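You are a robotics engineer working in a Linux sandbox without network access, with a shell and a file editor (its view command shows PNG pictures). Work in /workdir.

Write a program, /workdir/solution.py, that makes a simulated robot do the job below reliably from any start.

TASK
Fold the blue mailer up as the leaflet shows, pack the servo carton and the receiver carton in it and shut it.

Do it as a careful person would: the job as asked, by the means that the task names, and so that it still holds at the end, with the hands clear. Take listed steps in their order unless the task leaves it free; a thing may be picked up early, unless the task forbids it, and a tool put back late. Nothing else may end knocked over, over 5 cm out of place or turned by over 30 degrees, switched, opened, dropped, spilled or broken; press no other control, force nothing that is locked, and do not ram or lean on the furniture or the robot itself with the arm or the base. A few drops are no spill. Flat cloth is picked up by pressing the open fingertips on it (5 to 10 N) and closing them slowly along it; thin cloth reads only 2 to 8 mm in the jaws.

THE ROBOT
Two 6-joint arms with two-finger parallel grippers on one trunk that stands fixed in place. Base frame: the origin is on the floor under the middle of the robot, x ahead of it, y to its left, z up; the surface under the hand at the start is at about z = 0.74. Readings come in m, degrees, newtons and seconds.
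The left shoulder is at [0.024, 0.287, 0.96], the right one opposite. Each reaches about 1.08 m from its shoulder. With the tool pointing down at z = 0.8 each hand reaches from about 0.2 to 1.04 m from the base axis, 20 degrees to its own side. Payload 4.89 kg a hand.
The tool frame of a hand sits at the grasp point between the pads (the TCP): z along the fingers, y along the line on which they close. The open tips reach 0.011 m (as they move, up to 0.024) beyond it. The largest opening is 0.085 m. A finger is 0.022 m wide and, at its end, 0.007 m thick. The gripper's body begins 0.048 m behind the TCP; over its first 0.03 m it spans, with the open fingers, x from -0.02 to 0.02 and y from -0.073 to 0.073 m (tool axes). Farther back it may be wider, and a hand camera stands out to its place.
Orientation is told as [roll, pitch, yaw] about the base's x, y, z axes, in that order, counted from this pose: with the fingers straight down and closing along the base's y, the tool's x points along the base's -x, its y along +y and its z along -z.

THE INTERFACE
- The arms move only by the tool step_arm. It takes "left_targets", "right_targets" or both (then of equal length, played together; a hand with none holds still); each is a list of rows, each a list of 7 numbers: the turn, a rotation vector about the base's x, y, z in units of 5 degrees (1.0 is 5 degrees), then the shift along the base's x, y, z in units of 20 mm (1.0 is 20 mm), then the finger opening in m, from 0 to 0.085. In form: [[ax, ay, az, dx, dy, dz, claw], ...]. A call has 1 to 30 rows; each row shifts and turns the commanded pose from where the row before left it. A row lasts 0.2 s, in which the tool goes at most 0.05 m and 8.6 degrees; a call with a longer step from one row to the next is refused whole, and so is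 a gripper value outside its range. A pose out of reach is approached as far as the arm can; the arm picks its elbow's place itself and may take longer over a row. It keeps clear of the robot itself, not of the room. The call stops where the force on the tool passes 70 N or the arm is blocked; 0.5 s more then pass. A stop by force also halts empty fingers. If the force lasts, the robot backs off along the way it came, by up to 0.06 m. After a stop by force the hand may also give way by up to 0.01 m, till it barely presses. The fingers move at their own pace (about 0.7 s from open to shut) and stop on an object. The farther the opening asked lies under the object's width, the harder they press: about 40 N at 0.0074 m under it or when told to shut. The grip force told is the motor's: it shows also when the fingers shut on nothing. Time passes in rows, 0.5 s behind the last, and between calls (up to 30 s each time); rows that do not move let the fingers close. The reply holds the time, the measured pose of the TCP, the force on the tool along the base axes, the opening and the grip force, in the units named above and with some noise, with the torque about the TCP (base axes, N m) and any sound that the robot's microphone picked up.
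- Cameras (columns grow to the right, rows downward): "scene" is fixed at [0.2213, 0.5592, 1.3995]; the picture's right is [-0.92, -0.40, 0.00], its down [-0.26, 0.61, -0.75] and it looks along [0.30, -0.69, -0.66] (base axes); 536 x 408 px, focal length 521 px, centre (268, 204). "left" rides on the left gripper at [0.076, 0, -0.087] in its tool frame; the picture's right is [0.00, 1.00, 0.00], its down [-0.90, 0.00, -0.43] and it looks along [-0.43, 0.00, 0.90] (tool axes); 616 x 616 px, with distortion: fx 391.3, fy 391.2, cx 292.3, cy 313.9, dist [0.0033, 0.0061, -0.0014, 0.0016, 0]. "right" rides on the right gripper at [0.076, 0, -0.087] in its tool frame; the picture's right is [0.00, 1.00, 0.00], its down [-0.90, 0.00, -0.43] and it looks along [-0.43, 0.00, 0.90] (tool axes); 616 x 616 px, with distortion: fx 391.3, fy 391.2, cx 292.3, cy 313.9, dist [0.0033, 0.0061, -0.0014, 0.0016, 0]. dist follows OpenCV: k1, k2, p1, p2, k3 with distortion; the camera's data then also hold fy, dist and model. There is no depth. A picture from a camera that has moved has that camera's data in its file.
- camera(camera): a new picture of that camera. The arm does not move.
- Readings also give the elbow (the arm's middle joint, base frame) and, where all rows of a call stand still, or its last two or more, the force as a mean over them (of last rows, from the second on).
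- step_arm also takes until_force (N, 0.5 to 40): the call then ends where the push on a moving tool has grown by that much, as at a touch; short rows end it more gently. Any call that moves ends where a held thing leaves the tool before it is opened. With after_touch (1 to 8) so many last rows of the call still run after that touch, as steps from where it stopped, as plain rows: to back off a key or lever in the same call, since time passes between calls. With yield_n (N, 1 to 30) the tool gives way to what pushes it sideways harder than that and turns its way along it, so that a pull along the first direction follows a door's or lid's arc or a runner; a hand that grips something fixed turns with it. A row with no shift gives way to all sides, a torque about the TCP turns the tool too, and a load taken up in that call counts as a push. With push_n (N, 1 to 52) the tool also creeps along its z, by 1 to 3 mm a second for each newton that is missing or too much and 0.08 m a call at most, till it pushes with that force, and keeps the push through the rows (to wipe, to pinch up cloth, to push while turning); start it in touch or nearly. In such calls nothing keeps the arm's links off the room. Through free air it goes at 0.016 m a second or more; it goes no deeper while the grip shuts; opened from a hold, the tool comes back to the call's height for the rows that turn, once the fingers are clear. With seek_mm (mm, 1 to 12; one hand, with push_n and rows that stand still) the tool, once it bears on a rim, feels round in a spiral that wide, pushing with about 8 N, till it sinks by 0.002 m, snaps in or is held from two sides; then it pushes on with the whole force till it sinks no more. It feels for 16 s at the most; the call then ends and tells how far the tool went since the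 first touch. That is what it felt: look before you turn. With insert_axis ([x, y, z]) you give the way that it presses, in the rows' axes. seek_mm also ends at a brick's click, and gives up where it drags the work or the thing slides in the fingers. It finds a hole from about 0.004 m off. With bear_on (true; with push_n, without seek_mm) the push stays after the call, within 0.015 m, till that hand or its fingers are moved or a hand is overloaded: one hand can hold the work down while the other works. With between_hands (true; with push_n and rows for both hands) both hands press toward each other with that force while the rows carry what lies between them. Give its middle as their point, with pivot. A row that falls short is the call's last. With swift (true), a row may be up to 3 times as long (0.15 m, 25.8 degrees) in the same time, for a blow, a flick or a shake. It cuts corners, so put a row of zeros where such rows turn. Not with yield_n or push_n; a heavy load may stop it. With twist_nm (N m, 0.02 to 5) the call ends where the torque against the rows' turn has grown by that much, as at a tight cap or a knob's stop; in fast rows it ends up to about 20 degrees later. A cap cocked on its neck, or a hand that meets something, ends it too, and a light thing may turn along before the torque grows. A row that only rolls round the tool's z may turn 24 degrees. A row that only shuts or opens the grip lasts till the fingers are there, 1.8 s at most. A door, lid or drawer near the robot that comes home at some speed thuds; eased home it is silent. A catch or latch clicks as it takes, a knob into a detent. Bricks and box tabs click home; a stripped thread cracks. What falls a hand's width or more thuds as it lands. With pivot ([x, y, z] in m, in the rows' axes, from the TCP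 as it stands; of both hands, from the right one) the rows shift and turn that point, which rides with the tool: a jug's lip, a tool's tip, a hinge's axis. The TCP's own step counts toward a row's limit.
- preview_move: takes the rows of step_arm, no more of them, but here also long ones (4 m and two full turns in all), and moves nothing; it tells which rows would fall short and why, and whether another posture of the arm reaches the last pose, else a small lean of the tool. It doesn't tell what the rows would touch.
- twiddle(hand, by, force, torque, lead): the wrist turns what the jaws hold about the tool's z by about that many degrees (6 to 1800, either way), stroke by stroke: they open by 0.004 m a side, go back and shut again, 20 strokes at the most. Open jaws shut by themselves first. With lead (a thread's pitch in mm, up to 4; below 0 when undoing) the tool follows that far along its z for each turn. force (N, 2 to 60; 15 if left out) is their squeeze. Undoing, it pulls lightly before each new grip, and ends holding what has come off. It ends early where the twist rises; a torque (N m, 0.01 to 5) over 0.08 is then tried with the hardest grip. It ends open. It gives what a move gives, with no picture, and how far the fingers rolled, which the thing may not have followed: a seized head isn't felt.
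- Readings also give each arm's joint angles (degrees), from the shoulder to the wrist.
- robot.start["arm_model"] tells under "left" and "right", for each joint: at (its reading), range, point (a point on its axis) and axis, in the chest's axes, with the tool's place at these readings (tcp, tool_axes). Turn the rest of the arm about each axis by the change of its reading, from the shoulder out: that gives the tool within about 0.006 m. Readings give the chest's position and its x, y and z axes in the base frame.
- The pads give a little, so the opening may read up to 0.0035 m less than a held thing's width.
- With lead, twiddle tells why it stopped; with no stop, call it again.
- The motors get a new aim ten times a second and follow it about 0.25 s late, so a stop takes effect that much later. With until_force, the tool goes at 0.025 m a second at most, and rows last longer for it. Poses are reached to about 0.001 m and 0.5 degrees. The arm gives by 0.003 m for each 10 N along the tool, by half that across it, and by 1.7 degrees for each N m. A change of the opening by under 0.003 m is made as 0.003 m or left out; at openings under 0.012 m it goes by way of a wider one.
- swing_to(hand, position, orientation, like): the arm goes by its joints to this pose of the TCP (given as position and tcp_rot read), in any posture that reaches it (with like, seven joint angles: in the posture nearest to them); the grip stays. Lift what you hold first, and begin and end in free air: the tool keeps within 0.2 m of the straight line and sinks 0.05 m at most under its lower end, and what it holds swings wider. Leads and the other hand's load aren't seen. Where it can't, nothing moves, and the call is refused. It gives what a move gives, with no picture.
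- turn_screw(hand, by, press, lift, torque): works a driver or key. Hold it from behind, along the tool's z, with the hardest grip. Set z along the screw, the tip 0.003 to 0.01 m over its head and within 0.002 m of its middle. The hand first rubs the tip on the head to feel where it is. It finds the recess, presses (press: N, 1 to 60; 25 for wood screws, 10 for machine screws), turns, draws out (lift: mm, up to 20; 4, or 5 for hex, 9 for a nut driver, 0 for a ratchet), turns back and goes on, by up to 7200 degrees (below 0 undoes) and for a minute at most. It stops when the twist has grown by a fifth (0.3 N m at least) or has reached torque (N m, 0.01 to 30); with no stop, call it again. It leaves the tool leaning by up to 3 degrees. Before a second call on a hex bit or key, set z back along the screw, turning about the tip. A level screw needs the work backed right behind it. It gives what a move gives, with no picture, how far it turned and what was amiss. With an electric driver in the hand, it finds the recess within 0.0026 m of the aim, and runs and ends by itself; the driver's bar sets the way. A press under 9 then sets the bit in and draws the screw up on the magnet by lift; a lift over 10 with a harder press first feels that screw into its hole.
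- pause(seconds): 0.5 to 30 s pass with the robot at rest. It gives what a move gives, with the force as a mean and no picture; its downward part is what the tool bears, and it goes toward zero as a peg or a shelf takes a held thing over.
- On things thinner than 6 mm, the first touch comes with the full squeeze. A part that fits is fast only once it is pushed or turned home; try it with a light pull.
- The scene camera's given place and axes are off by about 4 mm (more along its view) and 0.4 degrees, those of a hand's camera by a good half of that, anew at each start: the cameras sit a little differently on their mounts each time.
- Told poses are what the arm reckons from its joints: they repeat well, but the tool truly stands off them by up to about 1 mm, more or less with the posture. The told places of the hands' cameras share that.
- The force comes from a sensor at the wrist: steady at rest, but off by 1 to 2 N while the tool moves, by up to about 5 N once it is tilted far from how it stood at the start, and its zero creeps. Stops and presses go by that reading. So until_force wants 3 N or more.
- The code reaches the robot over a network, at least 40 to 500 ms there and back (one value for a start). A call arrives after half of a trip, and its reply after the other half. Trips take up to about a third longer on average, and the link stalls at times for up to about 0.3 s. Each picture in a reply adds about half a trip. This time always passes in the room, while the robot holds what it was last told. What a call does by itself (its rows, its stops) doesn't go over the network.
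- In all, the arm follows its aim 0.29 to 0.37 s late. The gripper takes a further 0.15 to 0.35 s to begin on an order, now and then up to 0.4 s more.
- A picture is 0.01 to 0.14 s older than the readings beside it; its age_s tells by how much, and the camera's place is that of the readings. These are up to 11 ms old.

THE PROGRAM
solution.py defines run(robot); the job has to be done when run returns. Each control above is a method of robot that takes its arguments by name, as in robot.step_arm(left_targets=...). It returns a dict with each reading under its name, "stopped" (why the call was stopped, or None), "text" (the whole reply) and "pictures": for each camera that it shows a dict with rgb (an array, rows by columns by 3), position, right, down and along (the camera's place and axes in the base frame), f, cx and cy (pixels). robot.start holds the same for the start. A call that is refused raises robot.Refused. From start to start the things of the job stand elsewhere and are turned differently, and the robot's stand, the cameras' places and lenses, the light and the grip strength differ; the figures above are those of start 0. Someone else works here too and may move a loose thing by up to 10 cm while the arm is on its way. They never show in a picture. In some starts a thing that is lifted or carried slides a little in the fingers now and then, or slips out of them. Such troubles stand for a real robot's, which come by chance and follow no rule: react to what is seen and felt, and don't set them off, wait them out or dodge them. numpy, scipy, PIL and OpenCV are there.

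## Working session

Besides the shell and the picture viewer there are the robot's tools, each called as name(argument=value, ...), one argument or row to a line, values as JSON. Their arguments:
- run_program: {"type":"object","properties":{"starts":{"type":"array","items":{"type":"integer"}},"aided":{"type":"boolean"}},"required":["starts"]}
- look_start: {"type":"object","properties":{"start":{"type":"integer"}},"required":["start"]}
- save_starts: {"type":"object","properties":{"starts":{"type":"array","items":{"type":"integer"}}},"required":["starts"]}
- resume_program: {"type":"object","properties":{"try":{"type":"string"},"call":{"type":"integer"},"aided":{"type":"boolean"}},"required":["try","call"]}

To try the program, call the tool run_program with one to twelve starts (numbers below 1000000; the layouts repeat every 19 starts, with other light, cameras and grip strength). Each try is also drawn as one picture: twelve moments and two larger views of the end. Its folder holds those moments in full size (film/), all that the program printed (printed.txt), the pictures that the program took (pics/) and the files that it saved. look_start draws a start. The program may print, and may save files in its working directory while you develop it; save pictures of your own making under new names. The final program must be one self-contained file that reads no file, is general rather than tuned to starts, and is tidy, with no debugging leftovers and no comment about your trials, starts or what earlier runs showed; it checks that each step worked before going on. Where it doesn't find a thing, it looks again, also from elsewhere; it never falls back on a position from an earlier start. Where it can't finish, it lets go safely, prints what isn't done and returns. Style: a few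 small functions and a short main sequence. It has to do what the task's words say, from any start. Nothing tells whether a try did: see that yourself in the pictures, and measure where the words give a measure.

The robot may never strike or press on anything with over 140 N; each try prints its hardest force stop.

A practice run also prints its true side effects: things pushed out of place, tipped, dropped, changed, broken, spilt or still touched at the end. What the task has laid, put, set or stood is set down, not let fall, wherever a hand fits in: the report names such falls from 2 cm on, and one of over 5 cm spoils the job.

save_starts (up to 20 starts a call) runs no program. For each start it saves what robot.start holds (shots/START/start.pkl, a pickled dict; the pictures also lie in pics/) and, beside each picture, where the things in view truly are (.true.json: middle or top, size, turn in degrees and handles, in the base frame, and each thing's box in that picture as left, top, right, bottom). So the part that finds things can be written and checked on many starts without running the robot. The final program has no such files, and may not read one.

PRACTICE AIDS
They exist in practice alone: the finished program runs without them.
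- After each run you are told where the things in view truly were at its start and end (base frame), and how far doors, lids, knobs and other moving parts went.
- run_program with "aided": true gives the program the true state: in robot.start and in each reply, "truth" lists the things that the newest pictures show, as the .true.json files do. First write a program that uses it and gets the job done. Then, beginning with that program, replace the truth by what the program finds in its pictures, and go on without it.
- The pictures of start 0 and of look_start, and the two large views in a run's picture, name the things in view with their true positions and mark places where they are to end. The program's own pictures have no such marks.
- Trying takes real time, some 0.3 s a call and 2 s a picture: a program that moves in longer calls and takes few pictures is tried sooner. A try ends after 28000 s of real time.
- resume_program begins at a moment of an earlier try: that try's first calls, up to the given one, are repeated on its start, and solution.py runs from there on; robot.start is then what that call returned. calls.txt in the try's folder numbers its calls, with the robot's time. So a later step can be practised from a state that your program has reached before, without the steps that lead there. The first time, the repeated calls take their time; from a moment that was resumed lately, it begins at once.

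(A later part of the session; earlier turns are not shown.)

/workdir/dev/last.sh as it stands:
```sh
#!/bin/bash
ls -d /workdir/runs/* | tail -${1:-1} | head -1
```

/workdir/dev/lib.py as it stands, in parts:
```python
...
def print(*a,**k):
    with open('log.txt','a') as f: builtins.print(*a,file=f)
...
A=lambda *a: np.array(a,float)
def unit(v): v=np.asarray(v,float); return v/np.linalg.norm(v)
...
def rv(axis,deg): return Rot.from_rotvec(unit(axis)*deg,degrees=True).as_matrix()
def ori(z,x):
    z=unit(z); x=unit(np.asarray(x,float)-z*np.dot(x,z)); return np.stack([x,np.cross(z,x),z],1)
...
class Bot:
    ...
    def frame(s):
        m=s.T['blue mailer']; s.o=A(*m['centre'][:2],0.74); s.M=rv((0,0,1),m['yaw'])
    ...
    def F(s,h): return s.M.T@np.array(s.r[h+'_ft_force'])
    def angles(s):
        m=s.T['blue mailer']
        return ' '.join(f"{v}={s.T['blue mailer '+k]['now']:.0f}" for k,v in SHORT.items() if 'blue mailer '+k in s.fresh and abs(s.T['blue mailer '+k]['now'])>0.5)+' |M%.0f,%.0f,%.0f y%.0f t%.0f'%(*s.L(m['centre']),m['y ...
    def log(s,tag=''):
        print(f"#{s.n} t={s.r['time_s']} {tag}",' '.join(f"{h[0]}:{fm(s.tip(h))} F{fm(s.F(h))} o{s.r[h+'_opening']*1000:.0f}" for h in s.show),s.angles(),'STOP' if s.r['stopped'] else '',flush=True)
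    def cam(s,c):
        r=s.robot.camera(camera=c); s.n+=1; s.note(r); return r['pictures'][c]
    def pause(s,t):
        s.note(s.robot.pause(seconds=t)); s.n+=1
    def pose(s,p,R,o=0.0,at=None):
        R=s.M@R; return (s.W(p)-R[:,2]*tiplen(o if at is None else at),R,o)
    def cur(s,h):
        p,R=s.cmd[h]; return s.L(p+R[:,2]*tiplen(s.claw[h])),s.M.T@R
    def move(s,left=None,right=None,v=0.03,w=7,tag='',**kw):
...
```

```bash
cd /workdir; d=$(sh dev/last.sh); echo $d; cat $d/log.txt
```

```text
/workdir/runs/020_start1
0.085 6 0.005 (0.3,-14.4,0.3) F(-0.7,2.7,6.1) o86M-0,-11,1 y-93 t0 | (-0.3,-30.3,0.3) F(-0.5,2.7,6.6) o86M0,-24,1 y-93 t0 | (-0.3,-45.2,0.4) F(-0.7,2.3,4.6) o86M-0,-35,1 y-93 t0
0.085 15 0.005 (0.0,14.0,-0.2) F(0.5,-3.1,9.8) o88M1,13,1 y-93 t0 | (0.4,29.9,-1.6) F(0.1,-4.8,11.4) o88M2,28,1 y-92 t0 | (0.2,45.6,-2.1) F(-0.2,-4.7,12.4) o88M1,44,1 y-92 t0
   >> ['stopped in row 2 (left hand): the held thing left the tool; the commanded pose is now the measured one']
   >> ['stopped in row 4 (left hand): the force on the tool passed its limit at 70 N (the readings are from after the stop); the commanded pose is now the measured one']
   >> ['stopped in row 5 (left hand): the force on the tool passed its limit at 70 N (the readings are from after the stop); the commanded pose is now the measured one']
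0.085 30 0.005 (0.6,-9.1,0.6) F(-0.6,-0.9,2.9) o86M1,-8,1 y-92 t0 | (0.9,-23.6,-0.2) F(-1.2,-1.0,3.8) o86M1,-22,1 y-92 t0 | (0.8,-39.2,-1.4) F(-3.5,5.6,26.7) o88M1,-37,1 y-93 t0
   >> ['stopped in row 2 (left hand): the held thing left the tool; the commanded pose is now the measured one']
0.06 15 0.005 (0.4,12.9,-0.9) F(0.9,-5.4,12.1) o63M0,11,1 y-93 t0 | (-0.3,30.3,-3.5) F(-0.3,-4.0,10.3) o63M1,26,1 y-93 t0 | (-0.4,45.1,-5.2) F(0.3,-4.6,8.6) o64M1,38,1 y-93 t0
   >> ['stopped in row 2 (left hand): the held thing left the tool; the commanded pose is now the measured one']
0.06 15 0.002 (-0.4,-12.1,-1.7) F(-1.2,4.8,11.6) o62M-1,-9,1 y-93 t0 | (-1.0,-31.0,-5.3) F(-0.4,3.8,13.1) o63M0,-23,1 y-93 t0 | (-0.3,-45.5,-8.5) F(-1.3,3.6,10.4) o64M1,-33,1 y-93 t0
   >> ['stopped in row 2 (left hand): the held thing left the tool; the commanded pose is now the measured one']
0.06 15 0.015 (0.4,14.8,-0.4) F(-1.3,-5.7,13.5) o62M1,11,1 y-93 t0 | (-0.1,29.1,-1.3) F(0.0,-4.7,11.9) o62M2,24,1 y-93 t0 | (-0.3,45.1,-2.6) F(0.8,-4.5,10.7) o62M1,36,1 y-93 t0
   >> ['stopped in row 2 (left hand): the held thing left the tool; the commanded pose is now the measured one']
0 15 0.005 (0.9,-11.7,0.0) F(0.1,5.5,12.1) o0M1,-6,1 y-93 t0 | (-0.3,-29.3,0.0) F(-0.9,5.8,13.9) o0M1,-16,1 y-93 t0 | (0.1,-45.5,-0.1) F(-1.0,5.7,15.1) o0M1,-26,1 y-93 t0
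   >> ['stopped in row 3 (left hand): the force on the tool passed its limit at 70 N (the readings are from after the stop); the commanded pose is now the measured one']
   >> ['stopped in row 5 (left hand): the force on the tool passed its limit at 70 N (the readings are from after the stop); the commanded pose is now the measured one']
0 30 0.005 (1.0,7.6,0.6) F(0.6,-0.9,-0.3) o0M2,7,1 y-93 t0 | (2.3,22.6,0.7) F(0.6,-0.3,0.4) o0M3,17,1 y-93 t0 | (1.8,43.1,0.1) F(0.2,-11.8,26.1) o0M4,30,1 y-94 t0
```

```bash
cd /workdir; cat > dev/steps.py <<'E'
from lib import *
X,Y,Z=np.eye(3)
sind=lambda a:np.sin(np.radians(a)); cosd=lambda a:np.cos(np.radians(a))
SIDE={'left':-1,'right':1}
OTHER={'left':'right','right':'left'}
def lean(d,deg,cam=-Y):
    "tool leaning toward direction d by deg"
    return ori(-Z*cosd(deg)-unit(d)*sind(deg),cam)
def go(b,h,pts,R=None,o=None,**kw):
    o=b.claw[h] if o is None else o
    if R is None: R=b.cur(h)[1]
    if not isinstance(pts,list): pts=[pts]
    return b.move(**{h:[b.pose(p,R,o) for p in pts]},**kw)
def by(b,h,d,**kw): return go(b,h,[b.cur(h)[0]+d]*2,**kw)
def away(b,h):
    p,R=b.cur(h); go(b,h,[A(p[0],p[1],max(p[2],150))]); go(b,h,A(SIDE[h]*330,0,250),lean(X,0))
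def press(b,h,d,N,f0,k=4.0,most=6,tol=None):
    for i in range(10):
        e=N+(b.F(h)-f0)@d
        if abs(e)<(tol or max(0.7,0.1*N)): return True
        by(b,h,d*np.clip(e/k,-most,most),tag='press')
def hold(b,h,p,deg=45,N=35):
    R=lean(SIDE[h]*X,deg); p=A(*p,0)
    go(b,h,[p+A(0,0,90),p+A(0,0,14),p+A(0,0,14)],R,0); f0=b.F(h)
    go(b,h,[p+A(0,0,5)]*2,v=0.005); press(b,h,-Z,N,f0)
def pry(b,h,hinge,out,L,upto,cam,N,shrink=0,step=5):
    o=0.085; R=lean(out,3,cam); c=A(*hinge,0)+out*(L+4-42.5)
    go(b,h,[c+Z*30,c+Z*8,c+Z*8],R,o); f0=b.F(h)
    go(b,h,[c+Z*1.2]*2,v=0.004); press(b,h,-Z,2.5,f0,k=5,most=1,tol=1.3)
    by(b,h,-out*4,v=0.003); press(b,h,-out,N,f0,k=3.5,most=3); p=b.cur(h)[0]
    def at(a):
        r=L-shrink*min(1,a/25)**2
        return p+out*(r*cosd(a)-L)+Z*r*sind(a)
    a0=0
    for a in np.arange(step,upto+1,step):
        go(b,h,[at(q) for q in np.linspace(a0,a,4)[1:]]+[at(a)],v=0.01,tag='arc%d'%a); a0=a
        if (b.F(h)-f0)@out<1: return False
    return True
def grip(b,a,r,x=25,o=0.0):
    d=A(0,-cosd(a),sind(a)); return b.pose(A(x,-56.5,1.5)+r*d,ori(-d,X),o,at=0)
E
cat > solution.py <<'E'
import sys; sys.path.insert(0,'/workdir/dev')
from steps import *
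def run(robot):
    b=Bot(robot); b.frame(); h='right'
    away(b,'right')
    b.show=('left',); hold(b,'left',(-10,0)); b.cam('scene'); b.frame(); b.show=('right',)
    go(b,h,A(35,-80,120),lean(-Y,3,X))
    pry(b,h,(35,-56.5),-Y,62.5,25,X,13)
    by(b,h,-Y*15,v=0.005)
    pry(b,h,(35,-56.5),-Y,62.5,60,X,10,step=10)
    b.cam('right')
    go(b,h,A(35,-56.5,35),lean(X,0,X),v=0.01); b.move(right=[grip(b,90,33,35)]*4)
    b.show=('left','right'); by(b,'left',Z*30); away(b,'left'); b.show=('right',); b.cam('scene')
    for a in (90,100,110,120,130):
        b.move(right=[grip(b,q,33,35) for q in np.linspace(90,a,6)]+[grip(b,a,33,35)]*2,tag='over%d'%a); print(b.M.T@b.r['right_moment'])
        b.move(right=[grip(b,q,33,35) for q in np.linspace(a,a-20,6)]+[grip(b,a-20,33,35)]*2); print(b.M.T@b.r['right_moment'])
        b.move(right=[grip(b,a-20,33,35,0.06)]*4); b.pause(5); b.log()
        b.move(right=[grip(b,90,33,35,0.06)]); b.move(right=[grip(b,90,33,35)]*4)
E
```

```text
(no output)
```

run_program(
  starts=[1],
  aided=true,
)

```text
start 1: the program ran to its end; ended at 151 s after 73 calls; force stops 0; side effects: none; picture: runs/021_start1/film.png
truly, at the start (base frame, m): blue mailer middle [0.58, -0.047, 0.741], turned -93.0 degrees; servo carton middle [0.626, 0.366, 0.749], turned -173.0 degrees; blue mailer inside top [0.584, -0.047, 0.743], turned -93.0 degrees; receiver carton middle [0.716, -0.247, 0.748], turned 23.0 degrees; blue mailer right inner wall middle [0.568, -0.245, 0.741], turned to 0.0 degrees (shut 90.0, open 0.0); blue mailer right wall top middle [0.57, -0.211, 0.741], turned to 0.0 degrees (shut 90.0, open 0.0); blue mailer right outer wall middle [0.572, -0.176, 0.741], turned to -0.0 degrees (shut 90.0, open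 0.0); blue mailer right back ear middle [0.66, -0.172, 0.741], turned to 0.0 degrees (shut 90.0, open 0.0); blue mailer right front ear middle [0.487, -0.161, 0.741], turned to -0.0 degrees (shut 90.0, open 0.0); blue mailer left inner wall middle [0.592, 0.152, 0.741], turned to 0.0 degrees (shut 90.0, open 0.0); blue mailer right lid wing middle [0.748, -0.167, 0.741], turned to 0.0 degrees (shut 90.0, open 0.0); blue mailer left wall top middle [0.59, 0.118, 0.741], turned to 0.0 degrees (shut 90.0, open 0.0); blue mailer back wall middle [0.668, -0.052, 0.741], turned to -0.0 degrees (shut 90.0, open 0.0); blue mailer left outer wall middle [0.588, 0.083, 0.741], turned to -0.0 degrees (shut 90.0, open 0.0); blue mailer front wall middle [0.493, -0.041, 0.741], turned to 0.0 degrees (shut 90.0, open 0.0); blue mailer left front ear middle [0.501, 0.078, 0.741], turned to -0.0 degrees (shut 90.0, open 0.0)
truly, at the end (base frame, m): blue mailer middle [0.578, -0.046, 0.742], turned -93.0 degrees; servo carton middle [0.626, 0.366, 0.749], turned -173.0 degrees; blue mailer inside top [0.582, -0.046, 0.743], turned -93.0 degrees; blue mailer front wall middle [0.493, -0.042, 0.755], turned to 26.5 degrees (shut 90.0, open 0.0); blue mailer right front ear middle [0.489, -0.162, 0.755], turned to 0.1 degrees (shut 90.0, open 0.0); blue mailer right outer wall middle [0.572, -0.176, 0.742], turned to 0.0 degrees (shut 90.0, open 0.0); blue mailer back wall middle [0.666, -0.05, 0.742], turned to -0.0 degrees (shut 90.0, open 0.0); blue mailer left front ear middle [0.5, 0.077, 0.755], turned to 0.0 degrees (shut 90.0, open 0.0); blue mailer right back ear middle [0.659, -0.17, 0.742], turned to 0.1 degrees (shut 90.0, open 0.0); blue mailer left outer wall middle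 [0.584, 0.084, 0.742], turned to 0.4 degrees (shut 90.0, open 0.0); blue mailer left wall top middle [0.586, 0.118, 0.742], turned to -0.0 degrees (shut 90.0, open 0.0); blue mailer left back ear middle [0.67, 0.069, 0.742], turned to 0.0 degrees (shut 90.0, open 0.0); blue mailer lid middle [0.752, -0.055, 0.742], turned to 0.0 degrees (shut 90.0, open 0.0); blue mailer left inner wall middle [0.587, 0.153, 0.742], turned to -0.0 degrees (shut 90.0, open 0.0); blue mailer left lid wing middle [0.758, 0.056, 0.742], turned to 0.0 degrees (shut 90.0, open 0.0); blue mailer tuck flap middle [0.835, -0.058, 0.741], turned to 0.0 degrees (shut 90.0, open 0.0)
truly, parts that move: blue mailer right inner wall turns from 90 (shut) to 0 (open) degrees: 0 at the start, 0 to 0 on the way, -0 at the end; blue mailer right wall top turns from 90 (shut) to 0 (open) degrees: 0 at the start, 0 to 0 on the way, -0 at the end; blue mailer right outer wall turns from 90 (shut) to 0 (open) degrees: -0 at the start, -0 to 0.2 on the way, 0 at the end; blue mailer right back ear turns from 90 (shut) to 0 (open) degrees: 0 at the start, 0 to 0.1 on the way, 0.1 at the end; blue mailer right front ear turns from 90 (shut) to 0 (open) degrees: -0 at the start, -0 to 0.1 on the way, 0.1 at the end; blue mailer left inner wall turns from 90 (shut) to 0 (open) degrees: 0 at the start, 0 to 0 on the way, -0 at the end; blue mailer right lid wing turns from 90 (shut) to 0 (open) degrees: 0 at the start, 0 to 0 on the way, 0 at the end; blue mailer left wall top turns from 90 (shut) to 0 (open) degrees: 0 at the start, 0 to 0 on the way, -0 at the end
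```

```bash
cd /workdir; d=$(sh dev/last.sh); echo $d; cat $d/log.txt
```

```text
/workdir/runs/021_start1
#1 t=1.6  l:(-314.9,-10.7,309.1) F(-0.4,-0.2,0.1) o85 r:(194.6,31.3,288.4) F(0.1,-0.2,0.0) o85  |M0,0,1 y-93 t0 
#2 t=3.5  l:(-314.8,-10.7,309.2) F(-0.2,0.1,-0.1) o85 r:(329.7,-0.8,250.2) F(-0.1,-0.0,0.1) o85  |M0,0,1 y-93 t0 
#3 t=7.5  l:(-9.9,-0.2,14.7) F(-0.2,-0.1,0.5) o0  |M0,0,1 y-93 t0 
#4 t=8.9  l:(-10.0,-0.4,6.1) F(-0.2,0.3,2.9) o0  |M0,0,1 y-93 t0 
#5 t=10.2 press l:(-10.0,-0.4,6.1) F(-0.7,-2.3,16.1) o0  |M0,0,1 y-93 t0 
#6 t=11.4 press l:(-10.0,-0.4,6.0) F(-1.1,-4.7,28.4) o0  |M0,0,1 y-93 t0 
#7 t=12.6 press l:(-10.1,-0.4,6.1) F(-0.9,-5.5,33.5) o0  |M0,0,1 y-93 t0 
#9 t=16.5  r:(35.2,-80.5,120.4) F(0.7,0.0,0.2) o85  |M0,0,1 y-93 t0 
#10 t=18.5  r:(34.9,-81.5,8.3) F(0.4,0.0,0.4) o85  |M0,0,1 y-93 t0 
#11 t=20.0  r:(34.4,-81.0,1.8) F(-0.1,1.0,1.9) o85  |M0,0,1 y-93 t0 
#12 t=21.4  r:(34.5,-77.4,1.7) F(0.5,-1.1,2.1) o85  |M0,0,1 y-93 t0 
#13 t=22.7 press r:(34.6,-76.5,1.8) F(0.1,-7.3,3.2) o86  |M0,0,1 y-93 t0 
#14 t=23.9 press r:(34.7,-75.6,1.4) F(1.0,-9.6,2.0) o86 Lout=1 |M-0,1,1 y-93 t0 
#15 t=25.1 press r:(34.9,-75.3,1.4) F(1.0,-9.9,2.2) o86 Lout=1 |M-0,1,1 y-93 t0 
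#16 t=26.4 press r:(35.2,-74.7,1.6) F(2.1,-11.1,2.6) o86 Lout=1 |M-0,2,1 y-93 t0 
#17 t=27.6 press r:(35.3,-74.4,1.5) F(2.2,-12.4,3.3) o86 Lout=1 |M-0,2,1 y-93 t0 
#18 t=29.2 arc5 r:(35.6,-73.7,5.2) F(0.8,-9.3,-1.0) o86 F=3 Lout=1 |M-0,3,1 y-93 t0 
#19 t=30.9 arc10 r:(35.6,-72.7,10.3) F(1.3,-10.9,-1.0) o86 F=8 Lout=1 |M-0,3,1 y-93 t0 
#20 t=32.5 arc15 r:(35.5,-71.6,15.6) F(1.1,-10.0,-1.6) o86 F=13 Lout=1 |M-0,3,1 y-93 t0 
#21 t=34.1 arc20 r:(35.6,-69.9,21.3) F(1.4,-9.0,-2.0) o86 F=18 Lout=1 |M-0,3,1 y-93 t0 
#22 t=35.8 arc25 r:(35.3,-67.8,26.9) F(3.3,-8.6,-0.8) o86 F=23 Lout=1 |M-0,3,1 y-93 t0 
#23 t=37.6  r:(34.4,-79.3,28.3) F(0.5,0.3,-0.2) o85 F=6 Lout=1 |M-0,3,1 y-93 t0 
#24 t=39.0  r:(34.9,-81.4,8.1) F(0.5,-0.1,0.3) o85 F=6 Lout=1 |M-0,3,1 y-93 t0 
#25 t=40.5  r:(34.4,-81.1,1.9) F(0.4,1.2,1.9) o85 F=6 Lout=1 |M-0,3,1 y-93 t0 
#26 t=41.9  r:(34.8,-77.7,1.8) F(0.2,-1.4,2.6) o85 F=6 Lout=1 |M-0,3,1 y-93 t0 
#27 t=43.1 press r:(34.7,-74.7,1.7) F(0.3,-1.2,2.4) o85 F=6 Lout=1 |M-0,3,1 y-93 t0 
#28 t=44.4 press r:(34.5,-72.9,1.5) F(-0.6,-3.3,2.6) o85 F=6 Lout=1 |M-0,3,1 y-93 t0 
#29 t=45.6 press r:(34.4,-72.7,1.7) F(-0.6,-6.6,1.0) o86 F=6 Lout=1 |M-0,3,1 y-93 t0 
#30 t=46.9 press r:(34.4,-72.5,1.5) F(0.4,-9.8,1.8) o86 F=6 Lout=1 |M-0,3,1 y-93 t0 
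#31 t=48.5 arc10 r:(34.5,-71.3,11.1) F(0.2,-7.4,-1.1) o86 F=14 Lout=1 |M-0,3,1 y-93 t0 
#32 t=50.1 arc20 r:(34.5,-68.1,21.0) F(0.6,-5.8,-2.4) o85 F=24 Lout=1 |M-0,3,1 y-92 t0 
#33 t=51.8 arc30 r:(34.5,-63.0,31.6) F(-0.1,-4.2,-2.3) o85 F=34 Lout=1 |M-0,3,1 y-92 t0 
#34 t=53.4 arc40 r:(34.6,-56.4,39.9) F(-0.4,-4.7,-2.1) o85 F=44 Lout=1 |M-0,3,1 y-92 t0 
#35 t=55.1 arc50 r:(34.6,-48.7,47.5) F(-0.1,-3.6,-2.0) o85 F=54 Lout=1 |M-0,3,1 y-92 t0 
#36 t=56.7 arc60 r:(34.6,-39.3,54.9) F(-0.4,-3.0,-1.8) o85 F=64 Lout=1 |M-0,3,1 y-92 t0 
#38 t=58.4  r:(34.7,-58.3,35.5) F(0.3,-2.5,1.6) o85 F=42 Lout=1 |M-0,3,1 y-92 t0 
#39 t=60.1  r:(34.4,-57.6,34.6) F(0.5,-0.1,0.0) o0 F=30 Lout=1 |M-0,3,1 y-92 t0 
#40 t=61.5  l:(-10.2,-0.6,23.2) F(0.0,-0.1,0.5) o0 r:(34.4,-57.2,34.2) F(0.5,-0.1,-0.3) o0 F=30 |M-1,3,1 y-92 t0 
#41 t=63.4  l:(-9.9,-0.7,151.0) F(-0.5,-0.0,-0.5) o0 r:(34.4,-57.3,34.2) F(0.5,-0.2,-0.3) o0 F=30 |M-1,3,1 y-92 t0 
#42 t=66.4  l:(-329.9,-1.4,250.2) F(-0.7,0.9,-0.6) o0 r:(34.4,-57.2,34.3) F(0.6,-0.2,-0.3) o0 F=30 |M-1,3,1 y-92 t0 
#44 t=69.1 over90 r:(34.4,-57.2,34.3) F(0.4,-0.2,-0.3) o0 F=30 |M-1,3,1 y-92 t0 
[0.0457446  0.08250716 0.03      ]
#45 t=71.5  r:(34.1,-68.7,32.7) F(0.7,0.6,0.1) o0 F=30 |M-1,3,1 y-92 t0 
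[-0.06515137  0.0967228   0.03      ]
#46 t=74.2  r:(34.1,-70.4,37.6) F(0.7,0.7,0.5) o60 F=27 |M-1,-2,2 y-93 t0 
#47 t=79.9  r:(34.1,-70.4,37.6) F(0.6,0.6,0.3) o60 F=27 |M-1,-2,2 y-93 t0 
#48 t=81.3  r:(34.2,-56.9,39.5) F(0.3,-0.1,-0.1) o60 F=26 |M-1,-2,2 y-93 t0 
#49 t=83.9  r:(34.3,-57.1,34.4) F(0.4,-0.2,-0.3) o0 F=26 |M-1,-2,2 y-93 t0 
#50 t=86.4 over100 r:(34.1,-51.4,34.5) F(0.1,-0.4,0.1) o0 F=26 |M-1,-2,2 y-93 t0 
[0.07884364 0.02415947 0.        ]
#51 t=88.8  r:(34.2,-62.8,34.1) F(0.7,0.3,0.1) o0 F=26 |M-1,-2,2 y-93 t0 
[-0.02572955  0.10880253  0.04      ]
#52 t=91.0  r:(34.2,-63.7,39.3) F(0.7,0.3,-0.1) o60 F=26 |M-1,-2,2 y-93 t0 
#53 t=96.7  r:(34.2,-63.7,39.3) F(0.8,0.4,0.1) o60 F=26 |M-1,-2,2 y-93 t0 
#54 t=98.0  r:(34.1,-57.2,40.5) F(0.2,-0.4,0.5) o60 F=26 |M-1,-2,2 y-93 t0 
#55 t=100.4  r:(34.4,-57.2,34.8) F(0.2,-0.7,0.1) o0 F=26 |M-1,-2,2 y-93 t0 
#56 t=102.8 over110 r:(34.7,-45.5,32.6) F(-0.2,-0.7,-0.3) o0 F=26 |M-1,-2,2 y-93 t0 
[0.10984925 0.00575696 0.04      ]
#57 t=105.3  r:(34.9,-57.1,34.8) F(0.4,0.6,-0.1) o0 F=26 |M-1,-2,2 y-93 t0 
[-0.06410465  0.07675021  0.01      ]
#58 t=107.7  r:(34.9,-57.1,40.0) F(0.4,0.4,-0.4) o60 F=26 |M-1,-2,2 y-93 t0 
#59 t=113.4  r:(34.9,-57.1,40.0) F(0.3,0.5,-0.2) o60 F=26 |M-1,-2,2 y-93 t0 
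#60 t=114.4  r:(34.9,-57.1,40.0) F(0.4,0.2,-0.1) o60 F=26 |M-1,-2,2 y-93 t0 
#61 t=116.8  r:(34.9,-57.1,34.7) F(0.4,0.2,-0.2) o0 F=26 |M-1,-2,2 y-93 t0 
#62 t=119.3 over120 r:(34.8,-41.1,30.3) F(-1.0,-0.9,0.0) o0 F=26 |M-1,-2,2 y-93 t0 
[ 0.12454578 -0.08359634  0.09      ]
#63 t=121.7  r:(34.4,-50.6,34.5) F(0.2,-0.5,-0.6) o0 F=26 |M-1,-2,2 y-93 t0 
[0.0867365  0.06462801 0.        ]
#64 t=124.1  r:(34.4,-49.7,39.6) F(0.0,-0.5,-1.1) o60 F=26 |M-1,-2,2 y-93 t0 
#65 t=129.8  r:(34.4,-49.7,39.6) F(0.1,-0.1,-0.8) o60 F=26 |M-1,-2,2 y-93 t0 
#66 t=131.1  r:(34.8,-57.1,39.7) F(0.1,0.3,0.0) o60 F=26 |M-1,-2,2 y-93 t0 
#67 t=133.5  r:(34.5,-56.9,35.4) F(0.1,0.1,0.0) o0 F=26 |M-1,-2,2 y-93 t0 
#68 t=137.0 over130 r:(34.9,-36.2,27.3) F(-1.2,-0.1,0.1) o0 F=26 |M-1,-2,2 y-93 t0 
[ 0.05516507 -0.09724616  0.12      ]
#69 t=139.4  r:(34.4,-46.0,32.4) F(-0.6,-0.0,-0.3) o0 F=26 |M-1,-2,2 y-93 t0 
[ 0.02311275 -0.05887105  0.05      ]
#70 t=141.8  r:(34.3,-44.2,37.3) F(-0.7,0.2,-0.1) o60 F=26 |M-1,-2,2 y-93 t0 
#71 t=147.5  r:(34.3,-44.2,37.3) F(-0.6,0.3,0.1) o60 F=26 |M-1,-2,2 y-93 t0 
#72 t=148.9  r:(34.3,-57.6,40.8) F(-0.0,0.1,0.0) o60 F=26 |M-1,-2,2 y-93 t0 
#73 t=151.4  r:(34.2,-57.5,35.4) F(-0.0,0.3,-0.1) o0 F=26 |M-1,-2,2 y-93 t0 
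```

```bash
cd /workdir; sed -n 33,39p runs/021_start1/calls.txt | cut -c1-150; cat > solution.py <<'E'
import sys; sys.path.insert(0,'/workdir/dev')
from steps import *
def run(robot):
    b=Bot(robot); h='right'; b.cam('scene'); b.frame(); b.show=('right',); b.verbose=False
    ang=lambda: b.T['blue mailer front wall']['now']
    b.move(right=[b.pose(A(35,-30,58),lean(X,0,X),0.085)]); by(b,h,-Z*26,v=0.008); b.log()
    b.move(right=[grip(b,90,33,35,0.0)]*4,v=0.008); b.log()
    by(b,'left',Z*30); away(b,'left'); b.cam('scene'); b.log()
    def sweep(a0,a1):
        out=[]
        for a in np.arange(a0,a1+np.sign(a1-a0),10*np.sign(a1-a0))[1:]:
            b.move(right=[grip(b,a,33,35)]*3,w=4); p=(b.L(b.r['right_position'])-A(35,-56.5,1.5))/1000
            M=b.M.T@b.r['right_moment']+np.cross(p,b.F(h)); out.append('%d/%.0f:%.2f'%(a,ang(),M[0]))
        print(' '.join(out))
    a0=90
    for a,back in ((100,60),(120,80),(140,90),(150,100)):
        sweep(a0,a); sweep(a,back); b.move(right=[grip(b,back,33,35,0.04)]*4); b.log(); b.pause(15); b.log()
        b.move(right=[grip(b,back,33,35)]*4); a0=back
E
```

```text
33 51.8 s step_arm
34 53.4 s step_arm
35 55.1 s step_arm
36 56.7 s step_arm
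37 56.9 s camera
38 58.4 s step_arm
39 60.1 s step_arm
```

resume_program(
  try="021_start1",
  call=36,
  aided=true,
)

```text
start 1: the program ran to its end; ended at 220 s after 57 calls; force stops 0; side effects: spares box front is still touched; picture: runs/022_start1/film.png
truly, at the start (base frame, m): blue mailer middle [0.58, -0.047, 0.741], turned -93.0 degrees; servo carton middle [0.626, 0.366, 0.749], turned -173.0 degrees; blue mailer inside top [0.584, -0.047, 0.743], turned -93.0 degrees; receiver carton middle [0.716, -0.247, 0.748], turned 23.0 degrees; blue mailer right inner wall middle [0.568, -0.245, 0.741], turned to 0.0 degrees (shut 90.0, open 0.0); blue mailer right wall top middle [0.57, -0.211, 0.741], turned to 0.0 degrees (shut 90.0, open 0.0); blue mailer right outer wall middle [0.572, -0.176, 0.741], turned to -0.0 degrees (shut 90.0, open 0.0); blue mailer right back ear middle [0.66, -0.172, 0.741], turned to 0.0 degrees (shut 90.0, open 0.0); blue mailer right front ear middle [0.487, -0.161, 0.741], turned to -0.0 degrees (shut 90.0, open 0.0); blue mailer left inner wall middle [0.592, 0.152, 0.741], turned to 0.0 degrees (shut 90.0, open 0.0); blue mailer right lid wing middle [0.748, -0.167, 0.741], turned to 0.0 degrees (shut 90.0, open 0.0); blue mailer left wall top middle [0.59, 0.118, 0.741], turned to 0.0 degrees (shut 90.0, open 0.0); blue mailer back wall middle [0.668, -0.052, 0.741], turned to -0.0 degrees (shut 90.0, open 0.0); blue mailer left outer wall middle [0.588, 0.083, 0.741], turned to -0.0 degrees (shut 90.0, open 0.0); blue mailer front wall middle [0.493, -0.041, 0.741], turned to 0.0 degrees (shut 90.0, open 0.0); blue mailer left front ear middle [0.501, 0.078, 0.741], turned to -0.0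 degrees (shut 90.0, open 0.0)
truly, at the end (base frame, m): blue mailer middle [0.583, -0.046, 0.742], turned -92.0 degrees; servo carton middle [0.626, 0.366, 0.749], turned -173.0 degrees; blue mailer inside top [0.587, -0.046, 0.743], turned -92.0 degrees; blue mailer front wall middle [0.532, -0.045, 0.773], turned to 99.6 degrees (shut 90.0, open 0.0); blue mailer right front ear middle [0.525, -0.164, 0.773], turned to -6.9 degrees (shut 90.0, open 0.0); blue mailer right outer wall middle [0.579, -0.176, 0.742], turned to 0.0 degrees (shut 90.0, open 0.0); blue mailer back wall middle [0.671, -0.049, 0.742], turned to 0.5 degrees (shut 90.0, open 0.0); blue mailer left front ear middle [0.533, 0.075, 0.773], turned to -6.9 degrees (shut 90.0, open 0.0); blue mailer right back ear middle [0.665, -0.169, 0.742], turned to 0.3 degrees (shut 90.0, open 0.0); blue mailer left outer wall middle [0.588, 0.084, 0.742], turned to 0.0 degrees (shut 90.0, open 0.0); blue mailer left back ear middle [0.674, 0.071, 0.742], turned to 0.1 degrees (shut 90.0, open 0.0); blue mailer left wall top middle [0.589, 0.118, 0.742], turned to 0.0 degrees (shut 90.0, open 0.0); blue mailer lid middle [0.757, -0.052, 0.742], turned to 0.0 degrees (shut 90.0, open 0.0); blue mailer left inner wall middle [0.59, 0.153, 0.742], turned to -0.0 degrees (shut 90.0, open 0.0); blue mailer left lid wing middle [0.762, 0.058, 0.742], turned to 0.0 degrees (shut 90.0, open 0.0); blue mailer tuck flap middle [0.84, -0.055, 0.742], turned to -0.0 degrees (shut 90.0, open 0.0)
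truly, parts that move: blue mailer right inner wall turns from 90 (shut) to 0 (open) degrees: 0 at the start, 0 to 0 on the way, -0 at the end; blue mailer right wall top turns from 90 (shut) to 0 (open) degrees: 0 at the start, -0.1 to 0 on the way, 0 at the end; blue mailer right outer wall turns from 90 (shut) to 0 (open) degrees: -0 at the start, -0 to 0.2 on the way, 0 at the end; blue mailer right back ear turns from 90 (shut) to 0 (open) degrees: 0 at the start, 0 to 0.3 on the way, 0.3 at the end; blue mailer right front ear turns from 90 (shut) to 0 (open) degrees: -0 at the start, -18.6 to 0.1 on the way, -6.9 at the end; blue mailer left inner wall turns from 90 (shut) to 0 (open) degrees: 0 at the start, 0 to 0 on the way, -0 at the end; blue mailer right lid wing turns from 90 (shut) to 0 (open) degrees: 0 at the start, 0 to 0.3 on the way, 0.3 at the end; blue mailer left wall top turns from 90 (shut) to 0 (open) degrees: 0 at the start, 0 to 0 on the way, 0 at the end
```

```bash
cd /workdir; d=$(sh dev/last.sh); echo $d; cat $d/log.txt
```

```text
/workdir/runs/022_start1
#3 t=59.9  r:(34.5,-30.1,33.5) F(0.5,-3.1,2.1) o85 F=76 Lout=1 |M0,0,1 y-92 t0 
#4 t=62.1  r:(35.5,-56.5,31.6) F(0.2,-3.2,-1.7) o3 F=90 Lout=1 |M0,0,1 y-92 t0 
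#8 t=68.2  r:(35.1,-55.0,35.4) F(-0.2,0.3,0.1) o3 F=88 B=2 Lout=1 |M-1,2,3 y-92 t2 
100/97:0.29
90/88:0.16 80/78:0.02 70/68:-0.07 60/58:-0.19
#14 t=79.9  r:(34.9,-72.1,32.6) F(1.0,1.3,-0.2) o40 F=52 |M-2,1,2 y-92 t0 
#15 t=95.6  r:(34.9,-72.1,32.6) F(1.2,1.4,0.0) o40 F=52 |M-2,1,2 y-92 t0 
70/69:0.14 80/79:0.19 90/89:0.31 100/99:0.34 110/110:0.34 120/120:0.34
110/110:0.16 100/100:0.11 90/90:0.02 80/80:0.00
#27 t=119.3  r:(34.7,-61.1,38.6) F(0.5,0.4,0.2) o40 F=65 |M-1,3,2 y-92 t0 
#28 t=135.0  r:(34.7,-61.1,38.5) F(0.3,0.5,0.4) o40 F=65 |M-1,3,2 y-92 t0 
90/90:0.13 100/100:0.25 110/109:0.25 120/120:0.32 130/130:0.28 140/139:0.51
130/130:0.13 120/121:0.06 110/111:0.08 100/101:0.04 90/90:-0.04
#41 t=160.6  r:(34.3,-54.4,40.1) F(0.1,0.4,0.0) o40 F=77 Lfe=-1 Rfe=-1 |M-1,2,2 y-92 t0 
#42 t=176.3  r:(34.3,-54.4,40.1) F(0.2,0.4,-0.1) o40 F=77 Lfe=-1 Rfe=-1 |M-1,2,2 y-92 t0 
100/100:0.24 110/110:0.26 120/120:0.36 130/130:0.16 140/140:0.40 150/146:1.04
140/140:0.10 130/131:0.09 120/121:0.06 110/111:0.10 100/101:-0.01
#55 t=201.3  r:(34.7,-50.0,39.6) F(-0.0,0.1,-0.2) o40 F=83 Lfe=-7 Rfe=-7 |M-1,-0,2 y-92 t0 
#56 t=217.0  r:(34.7,-50.0,39.6) F(0.1,-0.1,-0.2) o40 F=83 Lfe=-7 Rfe=-7 |M-1,-0,2 y-92 t0 
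```

```bash
cd /workdir; head -3 runs/022_start1/calls.txt; tail -1 runs/022_start1/calls.txt; cat > solution.py <<'E'
import sys; sys.path.insert(0,'/workdir/dev')
from steps import *
def run(robot):
    b=Bot(robot); h='right'; b.cam('scene'); b.frame(); b.show=('right',); b.verbose=False
    ang=lambda: b.T['blue mailer front wall']['now']
    b.move(right=[b.pose(A(35,-30,58),lean(X,0,X),0.085)]); by(b,h,-Z*26,v=0.008)
    b.move(right=[grip(b,90,33,35,0.0)]*4,v=0.008)
    by(b,'left',Z*30); away(b,'left'); b.cam('scene')
    def sweep(a0,a1): b.move(right=[grip(b,a,33,35) for a in np.linspace(a0,a1,6)]+[grip(b,a1,33,35)]*2,w=6)
    def M():
        p=(b.L(b.r['right_position'])-A(35,-56.5,1.5))/1000
        return '%.0f:%.2f'%(ang(),(b.M.T@b.r['right_moment']+np.cross(p,b.F(h)))[0])
    a0=90
    for a,back,t in ((120,65,0),(120,65,0),(120,65,0),(120,70,10),(120,70,30),(120,70,60),(135,78,0),(135,78,30)):
        sweep(a0,a); out=[M()]
        for k in range(t//10): b.pause(10); out.append(M())
        sweep(a,back); out.append(M()); b.move(right=[grip(b,back,33,35,0.04)]*4); out.append('free %.1f'%ang()); b.pause(10); out.append('%.1f'%ang()); print(a,t,*out)
        b.move(right=[grip(b,back,33,35)]*4); a0=back
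E
```

```text
1 1.6 s step_arm
2 3.5 s step_arm
3 7.5 s step_arm
93 219.5 s step_arm
```

resume_program(
  try="021_start1",
  call=36,
  aided=true,
)

```text
start 1: the program ran to its end; ended at 387 s after 61 calls; force stops 0; side effects: spares box front is still touched; picture: runs/023_start1/film.png
truly, at the start (base frame, m): blue mailer middle [0.58, -0.047, 0.741], turned -93.0 degrees; servo carton middle [0.626, 0.366, 0.749], turned -173.0 degrees; blue mailer inside top [0.584, -0.047, 0.743], turned -93.0 degrees; receiver carton middle [0.716, -0.247, 0.748], turned 23.0 degrees; blue mailer right inner wall middle [0.568, -0.245, 0.741], turned to 0.0 degrees (shut 90.0, open 0.0); blue mailer right wall top middle [0.57, -0.211, 0.741], turned to 0.0 degrees (shut 90.0, open 0.0); blue mailer right outer wall middle [0.572, -0.176, 0.741], turned to -0.0 degrees (shut 90.0, open 0.0); blue mailer right back ear middle [0.66, -0.172, 0.741], turned to 0.0 degrees (shut 90.0, open 0.0); blue mailer right front ear middle [0.487, -0.161, 0.741], turned to -0.0 degrees (shut 90.0, open 0.0); blue mailer left inner wall middle [0.592, 0.152, 0.741], turned to 0.0 degrees (shut 90.0, open 0.0); blue mailer right lid wing middle [0.748, -0.167, 0.741], turned to 0.0 degrees (shut 90.0, open 0.0); blue mailer left wall top middle [0.59, 0.118, 0.741], turned to 0.0 degrees (shut 90.0, open 0.0); blue mailer back wall middle [0.668, -0.052, 0.741], turned to -0.0 degrees (shut 90.0, open 0.0); blue mailer left outer wall middle [0.588, 0.083, 0.741], turned to -0.0 degrees (shut 90.0, open 0.0); blue mailer front wall middle [0.493, -0.041, 0.741], turned to 0.0 degrees (shut 90.0, open 0.0); blue mailer left front ear middle [0.501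, 0.078, 0.741], turned to -0.0 degrees (shut 90.0, open 0.0)
truly, at the end (base frame, m): blue mailer middle [0.586, -0.044, 0.742], turned -92.0 degrees; servo carton middle [0.626, 0.366, 0.749], turned -173.0 degrees; blue mailer inside top [0.59, -0.044, 0.743], turned -92.0 degrees; receiver carton middle [0.716, -0.247, 0.748], turned 23.0 degrees; blue mailer front wall middle [0.522, -0.042, 0.772], turned to 77.5 degrees (shut 90.0, open 0.0); blue mailer right front ear middle [0.518, -0.162, 0.771], turned to -0.6 degrees (shut 90.0, open 0.0); blue mailer right outer wall middle [0.581, -0.174, 0.742], turned to 0.1 degrees (shut 90.0, open 0.0); blue mailer right wall top middle [0.579, -0.209, 0.742], turned to -0.0 degrees (shut 90.0, open 0.0); blue mailer left front ear middle [0.527, 0.078, 0.771], turned to -0.5 degrees (shut 90.0, open 0.0); blue mailer back wall middle [0.674, -0.048, 0.742], turned to -0.0 degrees (shut 90.0, open 0.0); blue mailer right inner wall middle [0.578, -0.243, 0.742], turned to -0.0 degrees (shut 90.0, open 0.0); blue mailer right back ear middle [0.668, -0.167, 0.742], turned to 0.2 degrees (shut 90.0, open 0.0); blue mailer left outer wall middle [0.591, 0.086, 0.742], turned to 0.1 degrees (shut 90.0, open 0.0); blue mailer left wall top middle [0.592, 0.121, 0.742], turned to -0.0 degrees (shut 90.0, open 0.0); blue mailer left back ear middle [0.677, 0.072, 0.742], turned to 0.0 degrees (shut 90.0, open 0.0); blue mailer left inner wall middle [0.593, 0.155, 0.742], turned to -0.0 degrees (shut 90.0, open 0.0)
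truly, parts that move: blue mailer right inner wall turns from 90 (shut) to 0 (open) degrees: 0 at the start, 0 to 0 on the way, -0 at the end; blue mailer right wall top turns from 90 (shut) to 0 (open) degrees: 0 at the start, -0.1 to 0 on the way, -0 at the end; blue mailer right outer wall turns from 90 (shut) to 0 (open) degrees: -0 at the start, -0 to 0.2 on the way, 0.1 at the end; blue mailer right back ear turns from 90 (shut) to 0 (open) degrees: 0 at the start, 0 to 0.3 on the way, 0.2 at the end; blue mailer right front ear turns from 90 (shut) to 0 (open) degrees: -0 at the start, -0.6 to 0.1 on the way, -0.6 at the end; blue mailer left inner wall turns from 90 (shut) to 0 (open) degrees: 0 at the start, -0.1 to 0 on the way, -0 at the end; blue mailer right lid wing turns from 90 (shut) to 0 (open) degrees: 0 at the start, 0 to 0 on the way, 0 at the end; blue mailer left wall top turns from 90 (shut) to 0 (open) degrees: 0 at the start, -0.1 to 0 on the way, -0 at the end
```

```bash
cd /workdir; d=$(sh dev/last.sh); echo $d; cat $d/log.txt
```

```text
/workdir/runs/023_start1
120 0 118:0.27 63:-0.09 free 60.9 60.9
120 0 119:0.36 65:-0.15 free 65.0 65.0
120 0 120:0.31 65:-0.14 free 64.4 64.4
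120 10 119:0.31 119:0.23 70:-0.17 free 69.7 69.7
120 30 120:0.27 120:0.28 120:0.30 120:0.30 70:-0.14 free 69.6 69.6
120 60 120:0.35 120:0.28 120:0.32 120:0.31 120:0.29 120:0.29 120:0.31 70:-0.13 free 69.8 69.8
135 0 135:0.33 78:-0.11 free 75.3 75.3
135 30 135:0.31 135:0.26 135:0.30 135:0.24 78:-0.07 free 77.5 77.5
```

```bash
cd /workdir; python - <<'E'
s=open('solution.py').read()
s=s[:s.index('    a0=90')]+'''    a0=90
    for a,back,t in ((110,90,0),(110,90,0),(110,90,3),(110,90,10),(110,90,30),(110,90,90),(135,100,0),(135,100,10),(135,100,30)):
        sweep(a0,a); out=[M()]
        for k in range(t//30): b.pause(30)
        if t%30: b.pause(t%30)
        out.append(M())
        sweep(a,back); out.append(M()); b.move(right=[grip(b,back,33,35,0.06)]*4); out.append('free %.1f'%ang()); b.pause(10); out.append('%.1f'%ang()); print(a,t,*out)
        b.move(right=[grip(b,back,33,35)]*4); a0=back
    sweep(a0,60); b.move(right=[grip(b,60,33,35,0.06)]*4); print('back to 60: free',ang())
'''
open('solution.py','w').write(s)
E
```

```text
(no output)
```

resume_program(
  try="021_start1",
  call=36,
  aided=true,
)

```text
start 1: the program ran to its end; ended at 449 s after 63 calls; force stops 0; side effects: none; picture: runs/024_start1/film.png
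truly, at the start (base frame, m): blue mailer middle [0.58, -0.047, 0.741], turned -93.0 degrees; servo carton middle [0.626, 0.366, 0.749], turned -173.0 degrees; blue mailer inside top [0.584, -0.047, 0.743], turned -93.0 degrees; receiver carton middle [0.716, -0.247, 0.748], turned 23.0 degrees; blue mailer right inner wall middle [0.568, -0.245, 0.741], turned to 0.0 degrees (shut 90.0, open 0.0); blue mailer right wall top middle [0.57, -0.211, 0.741], turned to 0.0 degrees (shut 90.0, open 0.0); blue mailer right outer wall middle [0.572, -0.176, 0.741], turned to -0.0 degrees (shut 90.0, open 0.0); blue mailer right back ear middle [0.66, -0.172, 0.741], turned to 0.0 degrees (shut 90.0, open 0.0); blue mailer right front ear middle [0.487, -0.161, 0.741], turned to -0.0 degrees (shut 90.0, open 0.0); blue mailer left inner wall middle [0.592, 0.152, 0.741], turned to 0.0 degrees (shut 90.0, open 0.0); blue mailer right lid wing middle [0.748, -0.167, 0.741], turned to 0.0 degrees (shut 90.0, open 0.0); blue mailer left wall top middle [0.59, 0.118, 0.741], turned to 0.0 degrees (shut 90.0, open 0.0); blue mailer back wall middle [0.668, -0.052, 0.741], turned to -0.0 degrees (shut 90.0, open 0.0); blue mailer left outer wall middle [0.588, 0.083, 0.741], turned to -0.0 degrees (shut 90.0, open 0.0); blue mailer front wall middle [0.493, -0.041, 0.741], turned to 0.0 degrees (shut 90.0, open 0.0); blue mailer left front ear middle [0.501, 0.078, 0.741], turned to -0.0 degrees (shut 90.0, open 0.0)
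truly, at the end (base frame, m): blue mailer middle [0.589, -0.049, 0.742], turned -92.0 degrees; servo carton middle [0.626, 0.366, 0.749], turned -173.0 degrees; blue mailer inside top [0.593, -0.05, 0.743], turned -92.0 degrees; receiver carton middle [0.716, -0.247, 0.748], turned 23.0 degrees; blue mailer front wall middle [0.52, -0.047, 0.77], turned to 65.1 degrees (shut 90.0, open 0.0); blue mailer right front ear middle [0.515, -0.167, 0.769], turned to -1.2 degrees (shut 90.0, open 0.0); blue mailer right outer wall middle [0.585, -0.179, 0.742], turned to 0.1 degrees (shut 90.0, open 0.0); blue mailer left front ear middle [0.524, 0.073, 0.769], turned to -1.2 degrees (shut 90.0, open 0.0); blue mailer right wall top middle [0.583, -0.214, 0.742], turned to 0.0 degrees (shut 90.0, open 0.0); blue mailer back wall middle [0.678, -0.053, 0.742], turned to -0.1 degrees (shut 90.0, open 0.0); blue mailer left outer wall middle [0.594, 0.08, 0.742], turned to 0.1 degrees (shut 90.0, open 0.0); blue mailer right inner wall middle [0.582, -0.248, 0.742], turned to 0.0 degrees (shut 90.0, open 0.0); blue mailer right back ear middle [0.672, -0.172, 0.742], turned to 0.1 degrees (shut 90.0, open 0.0); blue mailer left wall top middle [0.595, 0.115, 0.742], turned to 0.0 degrees (shut 90.0, open 0.0); blue mailer left back ear middle [0.68, 0.067, 0.742], turned to 0.1 degrees (shut 90.0, open 0.0); blue mailer left inner wall middle [0.597, 0.15, 0.742], turned to -0.0 degrees (shut 90.0, open 0.0)
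truly, parts that move: blue mailer right inner wall turns from 90 (shut) to 0 (open) degrees: 0 at the start, 0 to 0 on the way, 0 at the end; blue mailer right wall top turns from 90 (shut) to 0 (open) degrees: 0 at the start, 0 to 0 on the way, 0 at the end; blue mailer right outer wall turns from 90 (shut) to 0 (open) degrees: -0 at the start, -0 to 0.2 on the way, 0.1 at the end; blue mailer right back ear turns from 90 (shut) to 0 (open) degrees: 0 at the start, 0 to 0.2 on the way, 0.1 at the end; blue mailer right front ear turns from 90 (shut) to 0 (open) degrees: -0 at the start, -4.4 to 0.1 on the way, -1.2 at the end; blue mailer left inner wall turns from 90 (shut) to 0 (open) degrees: 0 at the start, 0 to 0 on the way, -0 at the end; blue mailer right lid wing turns from 90 (shut) to 0 (open) degrees: 0 at the start, 0 to 0 on the way, 0 at the end; blue mailer left wall top turns from 90 (shut) to 0 (open) degrees: 0 at the start, -0.1 to 0 on the way, 0 at the end
```

```bash
cd /workdir; d=$(sh dev/last.sh); echo $d; cat $d/log.txt
```

```text
/workdir/runs/024_start1
110 0 108:0.24 108:0.24 88:0.03 free 56.0 56.0
110 0 109:0.28 109:0.28 90:0.10 free 59.7 59.7
110 3 108:0.35 109:0.35 89:0.08 free 62.7 62.7
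110 10 106:0.46 107:0.45 88:0.13 free 62.7 62.7
110 30 103:0.69 104:0.62 87:0.23 free 62.7 62.7
110 90 90:1.20 97:0.88 90:0.11 free 62.7 62.7
135 0 139:0.31 139:0.31 111:-0.09 free 73.9 73.9
135 10 138:0.29 138:0.24 108:-0.18 free 81.5 81.5
135 30 136:0.31 137:0.26 106:-0.11 free 81.5 81.5
back to 60: free 65.1
```

```bash
cd /workdir; cat > dev/steps.py <<'E'
from lib import *
X,Y,Z=np.eye(3)
sind=lambda a:np.sin(np.radians(a)); cosd=lambda a:np.cos(np.radians(a))
SIDE={'left':-1,'right':1}
OTHER={'left':'right','right':'left'}
def lean(d,deg,cam=-Y):
    "tool leaning toward direction d by deg"
    return ori(-Z*cosd(deg)-unit(d)*sind(deg),cam)
UP=lean(X,0)
def span(a,b,step=6): return np.linspace(a,b,int(np.ceil(abs(b-a)/step))+1)
def go(b,h,pts,R=None,o=None,**kw):
    o=b.claw[h] if o is None else o
    if R is None: R=b.cur(h)[1]
    if not isinstance(pts,list): pts=[pts]
    return b.move(**{h:[b.pose(p,R,o) for p in pts]},**kw)
def path(b,h,poses,**kw): return b.move(**{h:poses},**kw)
def by(b,h,d,**kw): return go(b,h,[b.cur(h)[0]+d]*2,**kw)
def jaws(b,h,o): p,R=b.cmd[h]; return b.move(**{h:[(p,R,o)]*2})
def away(b,h,z=150):
    p,R=b.cur(h); path(b,h,[b.pose(A(p[0],p[1],max(p[2],z)),R,b.claw[h]),b.pose(A(SIDE[h]*300,-20,max(z,220)),UP,b.claw[h])],v=0.04)
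def press(b,h,d,N,f0,k=4.0,most=6,tol=None):
    for i in range(10):
        e=N+(b.F(h)-f0)@d
        if abs(e)<(tol or max(0.7,0.1*N)): return True
        by(b,h,d*np.clip(e/k,-most,most))
def hold(b,h,p,deg=45,N=35):
    R=lean(SIDE[h]*X,deg); p=A(*p,0)
    go(b,h,[p+A(0,0,110),p+A(0,0,14),p+A(0,0,14)],R,0); f0=b.F(h)
    go(b,h,[p+A(0,0,-3)]*2,v=0.005); press(b,h,-Z,N,f0,k=2.6,most=10)
def pry(b,h,hinge,out,L,upto,cam,N,shrink=0,step=100):
    o=0.085; R=lean(out,3,cam); c=A(*hinge,0)+out*(L+4-42.5)
    go(b,h,[c+Z*30,c+Z*8,c+Z*8],R,o); f0=b.F(h)
    go(b,h,[c+Z*1.2]*2,v=0.004); press(b,h,-Z,2.5,f0,k=5,most=1,tol=1.3)
    by(b,h,-out*4,v=0.003); press(b,h,-out,N,f0,k=3.0,most=3); p=b.cur(h)[0]
    def at(a):
        r=L-shrink*min(1,a/25)**2
        return p+out*(r*cosd(a)-L)+Z*r*sind(a)
    s=span(0,upto,step)
    for a0,a in zip(s,s[1:]):
        go(b,h,[at(q) for q in span(a0,a,2)[1:]]+[at(a)],v=0.01); b.log('pry%d'%a)
        if (b.F(h)-f0)@out<1: return False
    return True
def reach(R,n,depth=6):
    "how far the shut fingers reach from their tip's middle along n"
    return max(n@R@A(x,y*w,-z) for x in (-11,11) for y in (-1,1) for w,z in ((6.5,0),(12.5,6),(12.5,depth)))
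def grip(b,a,r,x=25,o=0.0):
    d=A(0,-cosd(a),sind(a)); return b.pose(A(x,-56.5,1.5)+r*d,ori(-d,X),o,at=0)
def see(b,tag):
    b.cam('scene'); b.frame(); b.log(tag)

def front_handle(b):
    h='right'; away(b,h); hold(b,'left',(-10,0)); see(b,'held')
    go(b,h,A(35,-80,120),lean(-Y,3,X))
    pry(b,h,(35,-56.5),-Y,62.5,25,X,13); by(b,h,-Y*15,v=0.005)
    pry(b,h,(35,-56.5),-Y,62.5,60,X,10)
    go(b,h,A(35,-30,58),lean(X,0,X)); by(b,h,-Z*26,v=0.008); b.frame()
    path(b,h,[grip(b,90,33,35)]*4,v=0.008); away(b,'left'); see(b,'grasped')
def carry(b,goal,yaw):
    h='right'; p,R=b.cmd[h]; Q=rv(Z,yaw-b.T['blue mailer']['yaw'])
    path(b,h,[(A(*goal,0.74)+Q@(p-b.o),Q@R,0)],v=0.015); b.frame()
    path(b,h,[grip(b,a,33,35) for a in span(90,60)]); jaws(b,h,0.05); by(b,h,Z*60); see(b,'carried')
def swing(b,h,hinge,out,L,a0,a1,back,R=UP,inset=15):
    def at(a):
        d=out*cosd(a)+Z*sind(a); n=-out*sind(a)+Z*cosd(a)
        if a<=90: c=A(*hinge,1.5)+L*d-n*1.5-Z*inset
        else: c=A(*hinge,1.5)+(L-inset)*d-n*1.5
        c[2]=max(c[2],3)
        return c+out*11
    go(b,h,[at(a0)+out*15+Z*40,at(a0)+out*15],R,0)
    for q0,q1 in ((a0,60),(60,90),(90,120),(120,a1)):
        if q1>q0: go(b,h,[at(a) for a in span(q0,q1,4)],R,0,v=0.015); b.log('swing%d'%q1)
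    b.pause(6); b.log()
    go(b,h,[at(a) for a in span(a1,back,4)],R,0,v=0.02); by(b,h,out*15+Z*40); b.log('back')
def back_wall(b):
    h='right'; hold(b,'left',(-150,-20)); see(b,'held')
    go(b,h,A(10,250,150),lean(Y,3,X),0.085)
    pry(b,h,(10,56.5),Y,229.5,25,X,5,shrink=4,step=8); by(b,h,Y*25,v=0.005); b.log('let go')
    by(b,h,Z*40)
    a=b.T['blue mailer back wall']['now']+0.7*b.T['blue mailer lid']['now']
    swing(b,h,(10,56.5),Y,226,a,158,80,inset=20); see(b,'back wall')
E
cat > solution.py <<'E'
import sys; sys.path.insert(0,'/workdir/dev')
from steps import *
def run(robot):
    b=Bot(robot); b.frame(); b.verbose=False; b.show=('right',)
    front_handle(b); carry(b,(0.49,0.02),-90); back_wall(b)
E
python - <<'E'
s=open('/workdir/dev/lib.py').read()
s=s.replace("abs(s.T['blue mailer '+k]['now'])>0.5","abs(s.T['blue mailer '+k]['now'])>1.4")
open('/workdir/dev/lib.py','w').write(s)
E
```

```text
(no output)
```

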